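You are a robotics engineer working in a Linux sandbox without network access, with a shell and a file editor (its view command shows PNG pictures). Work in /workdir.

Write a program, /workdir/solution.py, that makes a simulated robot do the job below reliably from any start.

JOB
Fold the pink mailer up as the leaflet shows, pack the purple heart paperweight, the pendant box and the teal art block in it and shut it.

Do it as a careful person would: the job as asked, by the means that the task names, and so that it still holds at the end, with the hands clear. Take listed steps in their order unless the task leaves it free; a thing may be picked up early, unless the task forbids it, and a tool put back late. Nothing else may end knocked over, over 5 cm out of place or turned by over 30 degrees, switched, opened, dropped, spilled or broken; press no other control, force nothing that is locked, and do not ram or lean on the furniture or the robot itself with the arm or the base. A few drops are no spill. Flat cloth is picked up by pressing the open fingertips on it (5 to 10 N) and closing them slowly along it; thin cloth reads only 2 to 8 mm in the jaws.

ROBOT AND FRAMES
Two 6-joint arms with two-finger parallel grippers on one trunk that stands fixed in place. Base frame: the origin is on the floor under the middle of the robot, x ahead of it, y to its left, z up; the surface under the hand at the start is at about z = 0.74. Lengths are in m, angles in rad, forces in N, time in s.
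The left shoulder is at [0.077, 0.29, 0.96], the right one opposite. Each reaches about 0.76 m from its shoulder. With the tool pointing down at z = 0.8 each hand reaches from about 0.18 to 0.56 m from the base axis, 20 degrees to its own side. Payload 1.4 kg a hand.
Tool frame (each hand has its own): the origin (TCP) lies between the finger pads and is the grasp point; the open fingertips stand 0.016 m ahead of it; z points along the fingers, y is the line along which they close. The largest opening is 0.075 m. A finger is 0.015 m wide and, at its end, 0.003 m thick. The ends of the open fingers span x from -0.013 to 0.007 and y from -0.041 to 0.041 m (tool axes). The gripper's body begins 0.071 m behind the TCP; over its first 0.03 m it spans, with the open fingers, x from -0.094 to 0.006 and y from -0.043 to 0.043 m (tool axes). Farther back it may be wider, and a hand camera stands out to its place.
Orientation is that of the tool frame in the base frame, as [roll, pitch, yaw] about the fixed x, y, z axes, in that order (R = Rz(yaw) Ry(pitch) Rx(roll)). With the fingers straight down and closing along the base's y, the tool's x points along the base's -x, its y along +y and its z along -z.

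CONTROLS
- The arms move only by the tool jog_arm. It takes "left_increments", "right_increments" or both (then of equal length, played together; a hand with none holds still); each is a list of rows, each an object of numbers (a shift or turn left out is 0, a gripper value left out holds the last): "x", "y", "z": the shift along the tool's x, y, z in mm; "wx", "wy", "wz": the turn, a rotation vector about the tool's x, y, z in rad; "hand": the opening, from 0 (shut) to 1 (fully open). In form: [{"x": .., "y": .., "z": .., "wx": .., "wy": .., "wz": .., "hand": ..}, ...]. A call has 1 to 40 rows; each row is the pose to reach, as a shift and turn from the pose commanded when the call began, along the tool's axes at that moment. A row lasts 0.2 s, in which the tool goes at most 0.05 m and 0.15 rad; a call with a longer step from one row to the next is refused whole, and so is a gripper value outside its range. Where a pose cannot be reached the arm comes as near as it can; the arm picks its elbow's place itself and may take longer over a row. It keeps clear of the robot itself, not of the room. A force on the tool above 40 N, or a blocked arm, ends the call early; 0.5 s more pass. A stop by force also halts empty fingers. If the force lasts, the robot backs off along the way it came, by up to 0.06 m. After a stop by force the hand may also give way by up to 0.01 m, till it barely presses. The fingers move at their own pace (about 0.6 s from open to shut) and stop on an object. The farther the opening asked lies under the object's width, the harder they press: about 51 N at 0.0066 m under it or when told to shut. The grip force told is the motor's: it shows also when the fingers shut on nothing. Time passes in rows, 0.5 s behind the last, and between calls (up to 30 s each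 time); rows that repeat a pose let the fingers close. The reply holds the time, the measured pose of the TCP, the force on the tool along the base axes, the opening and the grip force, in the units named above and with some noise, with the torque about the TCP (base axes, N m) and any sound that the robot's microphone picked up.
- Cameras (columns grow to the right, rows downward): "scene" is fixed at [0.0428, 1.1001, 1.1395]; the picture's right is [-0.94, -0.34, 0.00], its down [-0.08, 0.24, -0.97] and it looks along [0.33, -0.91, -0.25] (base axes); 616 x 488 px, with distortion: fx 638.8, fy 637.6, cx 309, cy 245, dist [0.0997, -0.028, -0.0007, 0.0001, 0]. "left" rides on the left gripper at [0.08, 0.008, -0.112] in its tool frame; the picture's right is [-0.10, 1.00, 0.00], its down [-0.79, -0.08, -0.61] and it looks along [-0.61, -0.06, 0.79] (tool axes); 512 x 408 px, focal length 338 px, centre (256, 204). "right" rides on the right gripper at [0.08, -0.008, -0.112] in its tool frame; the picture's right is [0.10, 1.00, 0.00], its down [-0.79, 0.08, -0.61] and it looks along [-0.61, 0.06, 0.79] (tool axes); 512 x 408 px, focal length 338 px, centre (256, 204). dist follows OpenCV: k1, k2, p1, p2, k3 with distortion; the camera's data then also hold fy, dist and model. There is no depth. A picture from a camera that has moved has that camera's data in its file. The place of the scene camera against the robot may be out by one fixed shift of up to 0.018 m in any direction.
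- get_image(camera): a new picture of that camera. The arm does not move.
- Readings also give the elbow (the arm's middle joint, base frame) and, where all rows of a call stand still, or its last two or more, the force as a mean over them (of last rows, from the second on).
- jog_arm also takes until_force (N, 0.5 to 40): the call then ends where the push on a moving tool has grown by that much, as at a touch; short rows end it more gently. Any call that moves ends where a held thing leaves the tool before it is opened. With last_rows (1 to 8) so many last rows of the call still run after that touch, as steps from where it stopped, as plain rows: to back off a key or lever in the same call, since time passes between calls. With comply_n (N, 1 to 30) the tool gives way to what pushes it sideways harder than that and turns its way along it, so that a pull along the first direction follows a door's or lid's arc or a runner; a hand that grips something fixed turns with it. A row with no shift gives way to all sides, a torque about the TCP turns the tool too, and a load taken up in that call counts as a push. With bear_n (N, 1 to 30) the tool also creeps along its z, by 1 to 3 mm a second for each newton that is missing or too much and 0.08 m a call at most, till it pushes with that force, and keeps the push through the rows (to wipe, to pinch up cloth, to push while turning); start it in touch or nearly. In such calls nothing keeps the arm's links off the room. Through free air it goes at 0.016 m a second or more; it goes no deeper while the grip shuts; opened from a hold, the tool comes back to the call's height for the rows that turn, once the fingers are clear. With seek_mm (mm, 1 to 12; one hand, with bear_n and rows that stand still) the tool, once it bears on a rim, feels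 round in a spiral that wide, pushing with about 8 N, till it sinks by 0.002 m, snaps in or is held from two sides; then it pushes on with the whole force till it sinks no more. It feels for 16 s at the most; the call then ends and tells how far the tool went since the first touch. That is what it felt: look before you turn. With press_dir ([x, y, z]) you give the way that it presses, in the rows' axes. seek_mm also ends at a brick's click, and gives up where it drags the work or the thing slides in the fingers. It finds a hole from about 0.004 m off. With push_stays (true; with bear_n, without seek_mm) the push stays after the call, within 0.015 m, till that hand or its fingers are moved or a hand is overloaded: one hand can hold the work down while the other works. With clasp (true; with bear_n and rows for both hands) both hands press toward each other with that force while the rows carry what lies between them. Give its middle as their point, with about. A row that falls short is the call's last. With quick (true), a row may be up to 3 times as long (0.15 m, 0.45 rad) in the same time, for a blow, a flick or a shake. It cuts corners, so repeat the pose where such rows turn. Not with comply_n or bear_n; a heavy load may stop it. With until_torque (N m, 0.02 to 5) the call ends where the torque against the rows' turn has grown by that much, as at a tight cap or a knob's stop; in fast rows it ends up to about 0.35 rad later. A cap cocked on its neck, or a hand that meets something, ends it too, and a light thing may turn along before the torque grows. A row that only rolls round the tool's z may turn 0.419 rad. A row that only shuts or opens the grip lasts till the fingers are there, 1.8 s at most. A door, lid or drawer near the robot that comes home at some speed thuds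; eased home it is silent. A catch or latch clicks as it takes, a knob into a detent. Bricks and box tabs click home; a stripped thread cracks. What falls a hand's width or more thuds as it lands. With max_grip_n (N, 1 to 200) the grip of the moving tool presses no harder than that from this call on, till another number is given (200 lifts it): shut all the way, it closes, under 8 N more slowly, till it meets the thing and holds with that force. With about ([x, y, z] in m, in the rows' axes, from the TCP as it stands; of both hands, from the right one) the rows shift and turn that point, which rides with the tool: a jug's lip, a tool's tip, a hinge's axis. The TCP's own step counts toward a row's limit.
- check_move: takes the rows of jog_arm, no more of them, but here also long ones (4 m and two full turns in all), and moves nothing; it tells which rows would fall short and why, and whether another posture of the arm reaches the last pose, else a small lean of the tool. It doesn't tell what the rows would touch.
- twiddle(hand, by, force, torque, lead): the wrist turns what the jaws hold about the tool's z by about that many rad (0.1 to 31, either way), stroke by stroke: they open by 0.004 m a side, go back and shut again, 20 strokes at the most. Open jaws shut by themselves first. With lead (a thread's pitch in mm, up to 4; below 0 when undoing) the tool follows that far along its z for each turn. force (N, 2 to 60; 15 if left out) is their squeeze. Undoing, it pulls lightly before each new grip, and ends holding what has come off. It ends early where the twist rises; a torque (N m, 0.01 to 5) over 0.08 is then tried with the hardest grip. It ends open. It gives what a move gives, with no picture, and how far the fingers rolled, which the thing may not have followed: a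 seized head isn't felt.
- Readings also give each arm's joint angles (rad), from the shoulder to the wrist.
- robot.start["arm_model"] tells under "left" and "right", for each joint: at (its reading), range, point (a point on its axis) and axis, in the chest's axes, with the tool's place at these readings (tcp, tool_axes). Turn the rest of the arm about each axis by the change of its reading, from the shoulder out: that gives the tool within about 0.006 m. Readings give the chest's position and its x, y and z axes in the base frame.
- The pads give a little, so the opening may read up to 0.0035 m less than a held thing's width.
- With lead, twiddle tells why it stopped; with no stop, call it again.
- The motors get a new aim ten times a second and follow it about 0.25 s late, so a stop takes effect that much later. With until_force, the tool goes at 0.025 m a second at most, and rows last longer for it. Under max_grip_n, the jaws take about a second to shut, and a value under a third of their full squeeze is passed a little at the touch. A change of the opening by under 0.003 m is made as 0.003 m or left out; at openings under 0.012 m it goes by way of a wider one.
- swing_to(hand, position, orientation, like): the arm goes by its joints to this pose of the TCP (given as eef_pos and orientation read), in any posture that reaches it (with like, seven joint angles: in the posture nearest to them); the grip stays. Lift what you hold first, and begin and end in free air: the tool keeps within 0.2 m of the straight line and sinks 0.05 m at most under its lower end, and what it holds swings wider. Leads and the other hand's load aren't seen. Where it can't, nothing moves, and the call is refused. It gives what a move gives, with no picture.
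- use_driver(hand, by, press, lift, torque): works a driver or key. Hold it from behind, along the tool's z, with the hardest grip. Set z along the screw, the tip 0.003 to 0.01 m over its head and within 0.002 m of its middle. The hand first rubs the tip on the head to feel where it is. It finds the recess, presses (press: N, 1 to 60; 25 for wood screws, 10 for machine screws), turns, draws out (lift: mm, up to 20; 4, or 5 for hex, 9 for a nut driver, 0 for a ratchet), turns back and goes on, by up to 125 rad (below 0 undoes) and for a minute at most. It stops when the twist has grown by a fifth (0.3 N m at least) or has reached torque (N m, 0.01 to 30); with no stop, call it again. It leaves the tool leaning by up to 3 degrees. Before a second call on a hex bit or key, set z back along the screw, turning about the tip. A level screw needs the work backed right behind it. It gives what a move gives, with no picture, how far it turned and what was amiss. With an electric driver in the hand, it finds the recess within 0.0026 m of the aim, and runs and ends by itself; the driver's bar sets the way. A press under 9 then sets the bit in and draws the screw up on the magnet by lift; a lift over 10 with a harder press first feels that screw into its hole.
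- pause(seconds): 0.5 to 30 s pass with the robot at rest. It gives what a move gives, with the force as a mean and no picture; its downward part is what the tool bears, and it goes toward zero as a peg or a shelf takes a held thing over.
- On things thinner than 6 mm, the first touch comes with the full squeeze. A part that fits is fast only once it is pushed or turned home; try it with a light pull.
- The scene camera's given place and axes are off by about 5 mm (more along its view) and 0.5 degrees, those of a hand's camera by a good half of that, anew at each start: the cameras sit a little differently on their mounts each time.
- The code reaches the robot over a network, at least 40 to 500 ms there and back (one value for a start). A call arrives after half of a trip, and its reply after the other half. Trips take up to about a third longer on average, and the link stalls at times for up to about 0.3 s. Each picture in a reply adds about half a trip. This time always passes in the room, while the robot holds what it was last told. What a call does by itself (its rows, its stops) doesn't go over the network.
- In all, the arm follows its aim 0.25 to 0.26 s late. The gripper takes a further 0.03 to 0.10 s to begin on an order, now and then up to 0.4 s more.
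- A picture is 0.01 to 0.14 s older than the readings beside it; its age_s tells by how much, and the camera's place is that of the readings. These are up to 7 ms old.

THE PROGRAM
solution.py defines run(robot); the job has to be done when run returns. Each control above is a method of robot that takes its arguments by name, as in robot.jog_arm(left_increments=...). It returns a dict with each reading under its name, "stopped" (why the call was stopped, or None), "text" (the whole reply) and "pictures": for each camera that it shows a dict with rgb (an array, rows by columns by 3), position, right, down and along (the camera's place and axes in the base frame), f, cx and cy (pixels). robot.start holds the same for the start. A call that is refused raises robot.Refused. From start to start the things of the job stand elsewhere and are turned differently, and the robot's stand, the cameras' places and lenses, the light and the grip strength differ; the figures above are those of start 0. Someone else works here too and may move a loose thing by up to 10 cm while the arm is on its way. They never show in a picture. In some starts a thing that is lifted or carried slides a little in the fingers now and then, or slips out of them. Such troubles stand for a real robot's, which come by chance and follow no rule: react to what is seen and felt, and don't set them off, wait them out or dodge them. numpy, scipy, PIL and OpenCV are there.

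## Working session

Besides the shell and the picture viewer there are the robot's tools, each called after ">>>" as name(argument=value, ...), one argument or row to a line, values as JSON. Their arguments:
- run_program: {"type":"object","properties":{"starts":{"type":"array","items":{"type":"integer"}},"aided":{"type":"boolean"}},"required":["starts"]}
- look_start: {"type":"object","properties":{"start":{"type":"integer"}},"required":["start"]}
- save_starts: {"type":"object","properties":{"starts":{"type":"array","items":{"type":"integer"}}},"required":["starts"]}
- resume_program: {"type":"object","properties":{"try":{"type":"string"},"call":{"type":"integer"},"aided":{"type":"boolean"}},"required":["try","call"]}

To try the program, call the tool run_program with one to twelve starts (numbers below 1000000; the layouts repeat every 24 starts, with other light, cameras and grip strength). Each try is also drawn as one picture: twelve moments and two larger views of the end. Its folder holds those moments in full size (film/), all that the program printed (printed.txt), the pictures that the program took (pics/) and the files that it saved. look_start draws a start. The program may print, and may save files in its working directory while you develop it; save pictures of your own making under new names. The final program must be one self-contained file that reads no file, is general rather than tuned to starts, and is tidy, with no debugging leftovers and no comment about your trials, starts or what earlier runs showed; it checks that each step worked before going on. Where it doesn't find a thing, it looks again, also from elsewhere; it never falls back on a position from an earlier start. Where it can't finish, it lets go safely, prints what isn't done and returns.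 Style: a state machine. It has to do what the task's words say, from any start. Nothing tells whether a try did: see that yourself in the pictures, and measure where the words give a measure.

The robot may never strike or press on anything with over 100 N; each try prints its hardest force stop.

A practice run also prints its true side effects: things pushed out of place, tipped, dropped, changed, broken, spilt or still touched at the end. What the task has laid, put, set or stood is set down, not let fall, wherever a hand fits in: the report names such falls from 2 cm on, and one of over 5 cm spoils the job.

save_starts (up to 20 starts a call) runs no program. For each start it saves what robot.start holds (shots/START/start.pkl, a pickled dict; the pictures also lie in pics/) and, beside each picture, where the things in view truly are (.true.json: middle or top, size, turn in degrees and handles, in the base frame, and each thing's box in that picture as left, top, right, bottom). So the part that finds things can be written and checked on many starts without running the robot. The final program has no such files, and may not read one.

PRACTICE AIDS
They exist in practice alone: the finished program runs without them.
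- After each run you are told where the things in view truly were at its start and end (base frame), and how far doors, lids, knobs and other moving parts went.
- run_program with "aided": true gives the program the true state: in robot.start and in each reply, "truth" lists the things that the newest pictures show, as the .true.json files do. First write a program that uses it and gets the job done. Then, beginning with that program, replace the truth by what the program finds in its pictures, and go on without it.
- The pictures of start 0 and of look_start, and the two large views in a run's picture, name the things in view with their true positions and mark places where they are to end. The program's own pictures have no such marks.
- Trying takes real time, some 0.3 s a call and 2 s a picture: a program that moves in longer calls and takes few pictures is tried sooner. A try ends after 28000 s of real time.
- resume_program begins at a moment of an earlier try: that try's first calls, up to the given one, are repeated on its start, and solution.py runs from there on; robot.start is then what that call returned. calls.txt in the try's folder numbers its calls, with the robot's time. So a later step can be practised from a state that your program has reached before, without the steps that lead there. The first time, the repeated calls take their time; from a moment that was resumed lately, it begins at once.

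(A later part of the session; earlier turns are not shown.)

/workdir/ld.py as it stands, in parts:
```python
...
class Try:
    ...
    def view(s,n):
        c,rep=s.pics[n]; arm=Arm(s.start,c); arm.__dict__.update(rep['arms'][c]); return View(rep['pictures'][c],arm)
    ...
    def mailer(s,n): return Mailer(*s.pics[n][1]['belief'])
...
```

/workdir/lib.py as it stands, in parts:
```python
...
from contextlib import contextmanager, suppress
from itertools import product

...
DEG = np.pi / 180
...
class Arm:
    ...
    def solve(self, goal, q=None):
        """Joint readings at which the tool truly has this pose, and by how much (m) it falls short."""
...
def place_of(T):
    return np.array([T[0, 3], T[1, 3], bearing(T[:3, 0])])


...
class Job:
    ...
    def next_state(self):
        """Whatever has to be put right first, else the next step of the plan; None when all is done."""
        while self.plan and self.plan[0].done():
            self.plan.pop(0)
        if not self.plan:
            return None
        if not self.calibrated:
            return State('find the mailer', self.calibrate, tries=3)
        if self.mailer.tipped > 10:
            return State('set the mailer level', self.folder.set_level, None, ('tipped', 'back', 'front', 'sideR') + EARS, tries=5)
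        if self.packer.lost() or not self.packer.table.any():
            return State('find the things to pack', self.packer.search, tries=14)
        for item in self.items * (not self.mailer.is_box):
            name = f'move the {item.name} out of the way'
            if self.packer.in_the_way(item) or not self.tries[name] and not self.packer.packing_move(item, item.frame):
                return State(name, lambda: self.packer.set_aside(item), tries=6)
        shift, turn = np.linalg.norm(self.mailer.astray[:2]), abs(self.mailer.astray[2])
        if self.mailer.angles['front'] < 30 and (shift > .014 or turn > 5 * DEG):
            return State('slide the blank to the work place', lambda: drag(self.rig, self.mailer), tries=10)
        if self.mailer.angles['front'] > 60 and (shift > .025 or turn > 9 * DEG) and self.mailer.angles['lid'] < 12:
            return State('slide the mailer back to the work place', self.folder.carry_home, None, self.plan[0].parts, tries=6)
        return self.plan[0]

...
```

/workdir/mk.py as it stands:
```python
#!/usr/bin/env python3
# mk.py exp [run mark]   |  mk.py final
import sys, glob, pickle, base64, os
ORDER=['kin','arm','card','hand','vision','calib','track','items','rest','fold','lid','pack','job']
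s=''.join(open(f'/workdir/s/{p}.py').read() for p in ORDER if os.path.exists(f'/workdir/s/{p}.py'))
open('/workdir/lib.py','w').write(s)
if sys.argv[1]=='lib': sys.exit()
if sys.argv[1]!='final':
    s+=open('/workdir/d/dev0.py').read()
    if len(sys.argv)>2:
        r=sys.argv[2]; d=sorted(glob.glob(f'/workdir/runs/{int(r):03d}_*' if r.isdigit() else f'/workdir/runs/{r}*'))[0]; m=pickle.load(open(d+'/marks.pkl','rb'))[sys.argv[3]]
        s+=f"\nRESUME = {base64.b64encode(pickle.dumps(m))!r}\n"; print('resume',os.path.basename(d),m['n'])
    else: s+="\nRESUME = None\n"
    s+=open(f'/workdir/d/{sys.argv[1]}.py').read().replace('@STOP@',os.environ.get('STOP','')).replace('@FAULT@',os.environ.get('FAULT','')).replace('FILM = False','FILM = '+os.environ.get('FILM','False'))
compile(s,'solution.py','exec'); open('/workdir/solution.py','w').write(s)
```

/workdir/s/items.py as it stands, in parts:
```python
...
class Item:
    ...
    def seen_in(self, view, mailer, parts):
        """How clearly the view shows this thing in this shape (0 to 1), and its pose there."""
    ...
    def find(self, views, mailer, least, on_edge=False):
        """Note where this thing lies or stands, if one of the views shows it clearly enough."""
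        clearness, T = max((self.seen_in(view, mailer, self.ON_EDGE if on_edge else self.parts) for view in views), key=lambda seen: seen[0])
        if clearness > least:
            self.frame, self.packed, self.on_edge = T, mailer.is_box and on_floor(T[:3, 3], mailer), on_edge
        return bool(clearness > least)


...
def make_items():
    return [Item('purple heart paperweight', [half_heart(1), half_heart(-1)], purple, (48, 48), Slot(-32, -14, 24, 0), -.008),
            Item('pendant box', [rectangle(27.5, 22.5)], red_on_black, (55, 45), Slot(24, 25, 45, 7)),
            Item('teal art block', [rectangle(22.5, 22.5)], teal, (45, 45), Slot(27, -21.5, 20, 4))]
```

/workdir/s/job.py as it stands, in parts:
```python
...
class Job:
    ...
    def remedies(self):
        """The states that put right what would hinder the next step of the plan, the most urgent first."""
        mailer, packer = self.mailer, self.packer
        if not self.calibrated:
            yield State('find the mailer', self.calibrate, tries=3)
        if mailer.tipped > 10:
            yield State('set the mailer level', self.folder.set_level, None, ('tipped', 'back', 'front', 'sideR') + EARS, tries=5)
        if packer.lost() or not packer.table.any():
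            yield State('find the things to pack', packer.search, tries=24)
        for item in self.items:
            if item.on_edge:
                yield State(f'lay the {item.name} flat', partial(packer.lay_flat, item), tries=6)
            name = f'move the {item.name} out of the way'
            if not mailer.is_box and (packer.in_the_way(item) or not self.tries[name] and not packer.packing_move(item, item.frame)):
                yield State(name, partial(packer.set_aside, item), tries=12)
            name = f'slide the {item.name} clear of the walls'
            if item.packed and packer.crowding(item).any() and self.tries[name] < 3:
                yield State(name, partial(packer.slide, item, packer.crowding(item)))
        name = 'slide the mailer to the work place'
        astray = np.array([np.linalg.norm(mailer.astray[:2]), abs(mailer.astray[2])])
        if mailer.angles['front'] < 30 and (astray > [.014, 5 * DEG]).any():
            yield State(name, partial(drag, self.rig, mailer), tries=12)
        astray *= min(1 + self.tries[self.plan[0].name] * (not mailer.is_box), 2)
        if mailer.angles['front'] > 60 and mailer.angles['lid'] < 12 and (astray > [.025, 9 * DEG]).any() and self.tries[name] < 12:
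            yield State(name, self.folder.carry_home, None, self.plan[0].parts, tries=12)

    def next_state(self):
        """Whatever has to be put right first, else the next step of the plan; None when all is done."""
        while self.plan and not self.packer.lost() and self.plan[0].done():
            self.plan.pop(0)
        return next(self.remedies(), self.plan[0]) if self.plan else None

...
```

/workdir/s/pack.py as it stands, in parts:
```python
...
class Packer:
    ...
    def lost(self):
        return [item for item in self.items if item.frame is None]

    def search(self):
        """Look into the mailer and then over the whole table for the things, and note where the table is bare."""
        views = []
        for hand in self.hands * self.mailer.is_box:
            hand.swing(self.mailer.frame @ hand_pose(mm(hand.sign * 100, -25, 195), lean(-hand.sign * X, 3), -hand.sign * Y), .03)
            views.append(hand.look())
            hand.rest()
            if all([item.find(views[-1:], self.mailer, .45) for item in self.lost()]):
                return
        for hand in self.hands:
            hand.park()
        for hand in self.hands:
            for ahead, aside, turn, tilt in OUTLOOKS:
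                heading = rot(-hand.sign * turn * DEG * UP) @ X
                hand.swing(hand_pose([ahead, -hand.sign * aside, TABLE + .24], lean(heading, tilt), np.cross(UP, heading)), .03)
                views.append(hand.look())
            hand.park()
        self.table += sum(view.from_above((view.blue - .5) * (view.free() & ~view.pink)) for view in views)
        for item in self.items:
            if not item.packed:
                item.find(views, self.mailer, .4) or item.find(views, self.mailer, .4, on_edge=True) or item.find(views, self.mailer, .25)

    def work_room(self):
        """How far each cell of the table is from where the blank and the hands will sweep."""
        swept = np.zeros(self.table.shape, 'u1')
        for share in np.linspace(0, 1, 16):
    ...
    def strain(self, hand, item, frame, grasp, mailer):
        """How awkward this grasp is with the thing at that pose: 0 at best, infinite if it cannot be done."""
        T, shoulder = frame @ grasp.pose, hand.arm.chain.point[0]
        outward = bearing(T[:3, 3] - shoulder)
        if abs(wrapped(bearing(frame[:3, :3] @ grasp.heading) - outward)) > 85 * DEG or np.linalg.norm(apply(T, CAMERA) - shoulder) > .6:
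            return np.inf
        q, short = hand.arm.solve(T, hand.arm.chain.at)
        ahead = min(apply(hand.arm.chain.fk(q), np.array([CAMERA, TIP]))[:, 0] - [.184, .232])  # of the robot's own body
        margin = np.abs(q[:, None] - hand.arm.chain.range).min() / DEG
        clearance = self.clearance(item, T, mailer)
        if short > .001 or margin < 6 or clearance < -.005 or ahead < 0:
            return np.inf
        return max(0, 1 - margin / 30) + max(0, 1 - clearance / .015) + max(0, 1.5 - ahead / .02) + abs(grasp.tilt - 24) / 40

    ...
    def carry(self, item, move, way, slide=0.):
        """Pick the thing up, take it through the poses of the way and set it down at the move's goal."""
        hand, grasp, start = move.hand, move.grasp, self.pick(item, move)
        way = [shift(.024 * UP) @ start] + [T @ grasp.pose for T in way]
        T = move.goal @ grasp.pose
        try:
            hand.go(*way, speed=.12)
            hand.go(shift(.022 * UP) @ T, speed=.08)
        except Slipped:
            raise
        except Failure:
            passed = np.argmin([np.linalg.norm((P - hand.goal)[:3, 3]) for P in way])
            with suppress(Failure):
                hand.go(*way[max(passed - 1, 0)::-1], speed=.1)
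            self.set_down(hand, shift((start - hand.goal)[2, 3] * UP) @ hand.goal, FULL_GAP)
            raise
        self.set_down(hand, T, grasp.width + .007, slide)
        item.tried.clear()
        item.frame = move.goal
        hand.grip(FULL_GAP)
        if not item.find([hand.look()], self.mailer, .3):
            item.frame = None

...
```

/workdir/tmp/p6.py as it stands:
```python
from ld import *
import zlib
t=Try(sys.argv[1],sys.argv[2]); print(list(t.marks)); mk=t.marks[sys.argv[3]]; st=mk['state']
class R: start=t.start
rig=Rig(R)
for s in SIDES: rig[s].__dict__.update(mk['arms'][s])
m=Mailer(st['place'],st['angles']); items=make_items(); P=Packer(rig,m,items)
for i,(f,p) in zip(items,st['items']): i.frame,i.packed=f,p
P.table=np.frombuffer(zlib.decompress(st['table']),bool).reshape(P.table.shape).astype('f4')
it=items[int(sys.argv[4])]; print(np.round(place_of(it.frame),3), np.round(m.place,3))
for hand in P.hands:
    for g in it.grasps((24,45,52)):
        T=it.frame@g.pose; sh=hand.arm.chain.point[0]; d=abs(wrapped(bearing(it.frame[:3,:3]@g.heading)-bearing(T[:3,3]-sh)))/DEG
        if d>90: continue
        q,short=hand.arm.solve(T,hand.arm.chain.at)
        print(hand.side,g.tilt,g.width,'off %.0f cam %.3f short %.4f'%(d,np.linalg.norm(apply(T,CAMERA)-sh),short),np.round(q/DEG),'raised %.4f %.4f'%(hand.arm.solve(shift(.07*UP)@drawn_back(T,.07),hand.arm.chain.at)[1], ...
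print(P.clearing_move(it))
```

```bash
cd /workdir && cat > tmp/e4.py <<'E'
from tmp.ed import *
sub('kin',"from itertools import product","from functools import partial\nfrom itertools import product")
sub('job',"while self.plan and not self.packer.lost() and self.plan[0].done():","while self.plan and self.plan[0].done():")
sub('job',"astray *= min(1 + self.tries[self.plan[0].name] * (not mailer.is_box), 2)","astray *= 2 if self.tries[self.plan[0].name] else 1  # a step that has failed gets a more exact place")
E
./py tmp/e4.py; ./py mk.py lib; grep -E "BELIEF|MARK" runs/082_start16/trace.txt | sed -n '/pack_heart1/,$p' | cut -c1-200 | sed 's/back.*tip/tip/'; for m in pack_pendant2 pack_pendant3 pack_pendant4 pack_pendant5; do echo $m; ./py tmp/p6.py 82 16 $m 1 | tail -n +2 | cut -c1-150 | grep -v "^ *\[ *-\?[01]\.[0-9 ]*[e,]" | head -16; done
```

```text
MARK pack_heart1 316
      # BELIEF [413.   7. -90.] topR=81 innerR=100 topL=81 innerL=98 tip=0 [[398, 44, 4, 'P'], [604, 198, 79], [391, -349, 41]] cpu 1
MARK pack_pendant1 336
      # BELIEF [414.   7. -90.] topR=81 innerR=100 topL=81 innerL=98 tip=0 [[398, 44, 4, 'P'], None, [391, -349, 41]] cpu 1
MARK find_things_to_pack2 359
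      # BELIEF [414.   7. -90.] topR=81 innerR=100 topL=81 innerL=98 tip=0 [[398, 44, 4, 'P'], [380, 187, 91], [391, -349, 41]] cpu 1
MARK pack_pendant2 369
      # BELIEF [413.   7. -90.] topR=81 innerR=100 topL=81 innerL=98 tip=0 [[398, 44, 4, 'P'], None, [391, -349, 41]] cpu 1
MARK find_things_to_pack3 387
      # BELIEF [414.   7. -90.] topR=81 innerR=100 topL=81 innerL=98 tip=0 [[398, 44, 4, 'P'], [380, 185, 90], [391, -349, 41]] cpu 1
MARK pack_pendant3 397
      # BELIEF [416.  20. -81.] topR=81 innerR=100 topL=81 innerL=98 tip=0 [[398, 44, 4, 'P'], [294, 203, 40], [391, -349, 41]] cpu 2
MARK pack_pendant4 421
      # BELIEF [416.  20. -80.] topR=81 innerR=100 topL=81 innerL=98 tip=0 [[398, 44, 4, 'P'], [293, 202, 44], [391, -349, 41]] cpu 1
MARK slide_mailer_back1 438
      # BELIEF [414.   3. -89.] topR=81 innerR=100 topL=81 innerL=98 tip=0 [[398, 44, 4, 'P'], [293, 203, 44], [391, -349, 41]] cpu 1
MARK pack_pendant5 450
      # BELIEF [415.   3. -89.] topR=81 innerR=100 topL=81 innerL=98 tip=0 [[398, 44, 4, 'P'], None, [391, -349, 41]] cpu 3
MARK find_things_to_pack4 473
      # BELIEF [416.   2. -89.] topR=81 innerR=100 topL=81 innerL=98 tip=0 [[398, 44, 4, 'P'], [371, 210, 36], [391, -349, 41]] cpu 1
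MARK pack_pendant6 483
      # BELIEF [414.   2. -90.] topR=81 innerR=100 topL=81 innerL=98 tip=0 [[398, 44, 4, 'P'], [597, 209, 16], [391, -349, 41]] cpu 2
MARK end 513
pack_pendant2
[0.38  0.187 1.588] [ 0.414  0.007 -1.575]
left 24 0.045 off 70 cam 0.330 short 0.0000 [ 15.  31. 119.  23.  66. -72.] raised 0.0000 0.0000 clear 0.010 0.3219117343658898
left 45 0.045 off 71 cam 0.350 short 0.0000 [  4.  34. 122.  20.  44. -82.] raised 0.0000 0.0000 clear 0.038 0.525
left 52 0.045 off 71 cam 0.358 short 0.0000 [  0.  37. 122.  21.  37. -87.] raised 0.0000 0.0000 clear 0.049 0.7
left 24 0.055 off 21 cam 0.240 short 0.0000 [ 21.  26. 130.   2.  98.  22.] raised 0.0000 0.0000 clear 0.015 0.0021436115857154103
left 45 0.055 off 21 cam 0.249 short 0.0000 [ 26.  25. 150. -37. 108.  22.] raised 0.0000 0.0000 clear 0.013 0.8596962792468924
left 52 0.055 off 21 cam 0.258 short 0.0000 [ 28.  29. 156. -53. 112.  21.] raised 0.0000 0.0000 clear 0.014 1.1330452483440177
right 24 0.045 off 34 cam 0.489 short 0.0000 [ 56.  76.  32.  49.  78. -37.] raised 0.0000 0.0000 clear 0.015 0.0
right 45 0.045 off 35 cam 0.486 short 0.0000 [ 52.  58.  78.   4.  65. -35.] raised 0.0000 0.0000 clear -0.002 1.642732085615481
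right 52 0.045 off 35 cam 0.490 short 0.0000 [ 51.  56.  86. -10.  61. -32.] raised 0.0000 0.0000 clear -0.020 inf
right 24 0.055 off 56 cam 0.528 short 0.0126 [ 60.  91.   2.  71. 112.  52.] raised 0.0271 0.0172 clear 0.015 inf
right 45 0.055 off 56 cam 0.532 short 0.0000 [ 66.  68.  55.  31. 132.  52.] raised 0.0000 0.0000 clear 0.013 0.6776718796691346
right 52 0.055 off 56 cam 0.536 short 0.0000 [ 68.  66.  62.  22. 138.  51.] raised 0.0000 0.0000 clear 0.014 0.7764579860626717
Move(hand=<lib.Hand object at 0x7fca59241090>, grasp=Grasp(pose=array([[-0.91354546,  0.        ,  0.40673664, -0.00176715],
pack_pendant3
[0.38  0.185 1.571] [ 0.414  0.007 -1.566]
left 24 0.045 off 71 cam 0.333 short 0.0000 [ 15.  31. 119.  24.  66. -73.] raised 0.0000 0.0000 clear 0.008 0.4504824044680711
left 45 0.045 off 71 cam 0.352 short 0.0000 [  4.  34. 121.  21.  44. -83.] raised 0.0000 0.0000 clear 0.035 0.525
left 52 0.045 off 72 cam 0.361 short 0.0000 [  1.  37. 121.  22.  37. -88.] raised 0.0000 0.0000 clear 0.046 0.7
left 24 0.055 off 20 cam 0.240 short 0.0000 [ 21.  26. 130.   1.  98.  21.] raised 0.0000 0.0000 clear 0.014 0.0741133317402699
left 45 0.055 off 20 cam 0.248 short 0.0000 [ 26.  25. 151. -37. 107.  21.] raised 0.0000 0.0000 clear 0.012 0.899109843024919
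left 52 0.055 off 20 cam 0.258 short 0.0000 [ 28.  29. 156. -53. 111.  20.] raised 0.0000 0.0000 clear 0.013 1.1655048380205433
right 24 0.045 off 34 cam 0.487 short 0.0000 [ 56.  75.  34.  48.  79. -36.] raised 0.0000 0.0000 clear 0.014 0.04464260986473145
right 45 0.045 off 34 cam 0.484 short 0.0000 [ 52.  57.  79.   3.  66. -34.] raised 0.0000 0.0000 clear -0.003 1.753905496207683
right 52 0.045 off 34 cam 0.488 short 0.0000 [ 51.  56.  87. -11.  61. -31.] raised 0.0000 0.0000 clear -0.020 inf
right 24 0.055 off 57 cam 0.529 short 0.0126 [ 60.  91.   2.  72. 113.  53.] raised 0.0276 0.0177 clear 0.014 inf
right 45 0.055 off 57 cam 0.533 short 0.0000 [ 66.  68.  54.  33. 132.  53.] raised 0.0000 0.0000 clear 0.012 0.7156464974712
right 52 0.055 off 57 cam 0.538 short 0.0000 [ 68.  66.  61.  24. 139.  52.] raised 0.0000 0.0000 clear 0.013 0.8062954851011592
Move(hand=<lib.Hand object at 0x7f5e9e5f5090>, grasp=Grasp(pose=array([[-0.91354546,  0.        ,  0.40673664, -0.00176715],
pack_pendant4
[0.294 0.203 0.698] [ 0.416  0.02  -1.414]
left 24 0.045 off 63 cam 0.242 short 0.0000 [ 28.  17. 144.  10. 111.  68.] raised 0.0000 0.0000 clear 0.041 0.5986024267377544
left 45 0.045 off 64 cam 0.268 short 0.0000 [ 43.  21. 148.   5. 134.  81.] raised 0.0000 0.0000 clear 0.036 2.0953399852761954
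left 52 0.045 off 64 cam 0.279 short 0.0000 [ 48.  25. 147.   5. 141.  88.] raised 0.0000 0.0000 clear 0.037 inf
left 24 0.055 off 28 cam 0.175 short 0.0000 [ 19.  14. 150.  -4.  77. -28.] raised 0.0000 0.0000 clear 0.067 0.1709797926304586
left 45 0.055 off 28 cam 0.198 short 0.0000 [  8.  16. 167. -40.  61. -31.] raised 0.0000 0.0000 clear 0.102 1.9508235261396503
left 52 0.055 off 28 cam 0.211 short 0.0000 [  4.  24. 172. -57.  54. -31.] raised 0.0000 0.0000 clear 0.108 inf
right 24 0.045 off 25 cam 0.450 short 0.0000 [ 68.  64.  58.  34. 103.  21.] raised 0.0000 0.0000 clear 0.041 1.0011141126861314
right 45 0.045 off 25 cam 0.445 short 0.0000 [ 71.  51.  92.  -7. 113.  19.] raised 0.0000 0.0000 clear 0.036 inf
right 52 0.045 off 25 cam 0.449 short 0.0000 [ 73.  50.  99. -20. 117.  17.] raised 0.0000 0.0000 clear 0.037 inf
right 24 0.055 off 65 cam 0.521 short 0.0000 [ 64.  74.  35.  58.  70. -69.] raised 0.0080 0.0000 clear 0.008 inf
right 45 0.055 off 66 cam 0.528 short 0.0000 [ 57.  66.  59.  37.  49. -72.] raised 0.0000 0.0000 clear -0.010 inf
right 52 0.055 off 66 cam 0.533 short 0.0000 [ 55.  65.  63.  31.  42. -72.] raised 0.0000 0.0000 clear -0.008 inf
Move(hand=<lib.Hand object at 0x7f3708bf8830>, grasp=Grasp(pose=array([[ 0.        ,  1.        , -0.        ,  0.        ],
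pack_pendant5
[0.293 0.203 0.768] [ 0.414  0.003 -1.558]
left 24 0.045 off 67 cam 0.249 short 0.0000 [ 28.  17. 143.  12. 112.  72.] raised 0.0000 0.0000 clear 0.054 0.3427489402816162
left 45 0.045 off 68 cam 0.276 short 0.0000 [ 43.  22. 145.  10. 134.  87.] raised 0.0000 0.0000 clear 0.048 1.7039190822678747
left 52 0.045 off 68 cam 0.287 short 0.0000 [ 48.  26. 144.  12. 141.  94.] raised 0.0000 0.0000 clear 0.048 2.193240265920449
left 24 0.055 off 24 cam 0.168 short 0.0000 [ 19.  13. 151.  -6.  78. -23.] raised 0.0000 0.0000 clear 0.076 0.5507743087358554
left 45 0.055 off 24 cam 0.191 short 0.0000 [ 10.  16. 169. -44.  64. -26.] raised 0.0000 0.0000 clear 0.112 inf
left 52 0.055 off 24 cam 0.204 short 0.0000 [  6.  26. 174. -63.  58. -26.] raised 0.0000 0.0000 clear 0.119 inf
right 24 0.045 off 21 cam 0.445 short 0.0000 [ 68.  63.  58.  33. 101.  17.] raised 0.0000 0.0000 clear 0.054 0.7288088758451758
right 45 0.045 off 21 cam 0.440 short 0.0000 [ 71.  51.  93.  -9. 110.  15.] raised 0.0000 0.0000 clear 0.048 inf
right 52 0.045 off 22 cam 0.444 short 0.0000 [ 72.  50. 101. -23. 113.  14.] raised 0.0000 0.0000 clear 0.048 inf
right 24 0.055 off 69 cam 0.529 short 0.0000 [ 64.  77.  29.  62.  69. -74.] raised 0.0115 0.0047 clear 0.015 inf
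right 45 0.055 off 70 cam 0.538 short 0.0000 [ 57.  69.  52.  44.  48. -77.] raised 0.0000 0.0000 clear -0.018 inf
right 52 0.055 off 70 cam 0.543 short 0.0000 [ 55.  69.  55.  40.  41. -78.] raised 0.0000 0.0000 clear -0.020 inf
Move(hand=<lib.Hand object at 0x7f9981018830>, grasp=Grasp(pose=array([[-0.9781476 ,  0.        ,  0.20791169,  0.00160786],
```

```bash
cd /workdir && cat > tmp/e5.py <<'E'
from tmp.ed import *
sub('pack',"""        q, short = hand.arm.solve(T, hand.arm.chain.at)
        ahead""","""        if mailer.angles['front'] > 20 and hand.sign * T[1, 3] > .08:  # the arm would reach across the lid
            return np.inf
        q, short = hand.arm.solve(T, hand.arm.chain.at)
        ahead""")
sub('pack',"""        except Slipped:
            raise
""","""        except Slipped:
            item.tried.pop()
            raise
""")
E
./py tmp/e5.py; ./py mk.py lib; ./py tmp/i6.py 82 10 11 12 13 14 15 16 17 | cut -c1-600; cat > tmp/v2.py <<'E'
from ld import *
t=Try(82,17); it=make_items()[0]
for n in (94,95,99,101,103,105,108,110,112,114):
    if n in t.pics:
        v=t.view(n); m=t.mailer(n); print(n,[(round(q,2),None if P is None else np.round(place_of(P)/[.001,.001,DEG])) for q,P in (it.seen_in(v,m,p) for p in (it.parts,it.ON_EDGE))])
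E
./py tmp/v2.py; ./py mk.py j1
```

```text
(82, 10): 52sear pu0.79[16 -1]-0 | 52sear pe0.61[17 -2]-2 | 54sear pe0.79[17 -4]0 | 56sear pu0.82[16 -4]-1 | 77reac pu0.85[17 -6]1 | 90set_ pu0.84[19 -4]0 | 90set_ pe0.75[20 -5]-4 | 96insp pe0.52[16 -5]2 | 101reac pe0.89[18 -4]0 | 114set_ pe0.88[20 -3]0 | 132insp pe0.30[17 -4]0 | 208insp pe0.35[17 -2]1 | 240insp pe0.32[16 -4]0 | 256insp pe0.31[16 -4]0 | 429insp pe0.30[16 -3]2
(82, 11): 61sear pu0.33[ 16 -12]135
(82, 12): 56sear pe0.62[12 14]-87 | 116insp pe0.46[15 19]87 | 140insp pe0.50[15 19]-89
(82, 13): 41insp pe0.52[21  0]89 | 50sear pe0.50[18  2]1 | 84set_ pe0.60[18 -2]1 | 89insp pe0.45[22 -1]-89 | 111insp pe0.43[21  0]-87 | 123insp pe0.42[21  0]-87 | 151insp pe0.51[21  1]-88 | 172insp pe0.50[22 -2]-86 | 222insp pu0.54[16  5]-106 | 289insp pu0.51[16 -6]132 | 313insp pu0.55[16 -7]138
(82, 14): 95insp pu0.59[9 8]138 | 131insp pu0.58[ 8 11]140 | 387insp pu0.57[8 1]133 | 406insp pe0.56[4 4]-89 | 407insp pu0.60[9 0]139 | 418insp pe0.64[4 3]-89 | 438insp pe0.62[4 3]88 | 441peek pu0.82[-3 -6]0 | 441peek pe0.82[-5 -3]0 | 441peek te0.46[-2  0]19 | 445insp pe0.62[5 2]88 | 468insp pe0.61[3 4]-90 | 491insp pe0.63[2 4]89
(82, 15): 47insp pe0.57[2 5]89 | 56sear pu0.69[15 -7]137 | 58sear pe0.57[ 7 -8]87
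(82, 16): 335insp pe0.41[-225 -144]34 | 358insp pe0.43[   2 -133]20 | 361peek pu0.75[-8  3]8 | 364peek pu0.80[-8 10]2 | 364peek pe0.73[-6  9]4 | 368insp pe0.49[   4 -132]20 | 386insp pe0.42[   2 -134]22 | 389peek pu0.75[-8  4]8 | 392peek pu0.80[-9  8]6 | 392peek pe0.73[-6  7]3 | 396insp pe0.42[   2 -134]21 | 421insp pe0.44[  89 -141]75 | 450insp pe0.38[  94 -154]69 | 472insp pe0.42[  12 -164]77 | 475peek pu0.75[-8  3]4 | 478peek pu0.80[-9  9]4 | 478peek pe0.58[-7  9]-2 | 482insp pe0.40[  13 -162]75 | 483insp pe0.37[  15 -161]74 | 506insp pu0.63[-10   1]-130 | 506insp pe0.43[-215 -159]-89
(82, 17): 
94 [(np.float32(-0.05), array([292., 190., 137.])), (np.float32(0.56), array([292., 170.,  87.]))]
95 [(0.0, None), (0.0, None)]
99 [(np.float32(0.21), array([299., 160., 124.])), (np.float32(0.58), array([295., 163.,  76.]))]
101 [(0.0, None), (0.0, None)]
103 [(0.0, None), (0.0, None)]
105 [(np.float32(0.13), array([299., 166., 126.])), (np.float32(0.54), array([294., 163.,  76.]))]
108 [(0.0, None), (0.0, None)]
110 [(0.0, None), (0.0, None)]
112 [(0.0, None), (0.0, None)]
114 [(np.float32(0.04), array([300., 171., 122.])), (np.float32(0.55), array([294., 163.,  74.]))]
```

```bash
cd /workdir && cat > tmp/e6.py <<'E'
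from tmp.ed import *
sub('pack',"""                item.find(views, self.mailer, .4) or item.find(views, self.mailer, .4, on_edge=True) or item.find(views, self.mailer, .25)
""","""                item.find(views, self.mailer, .4)
        for item in self.lost():
            if not item.find(views, self.mailer, .4, on_edge=True):
                item.find(views, self.mailer, .25)
""")
E
./py tmp/e6.py; ./py mk.py j1
```

```text
(no output)
```

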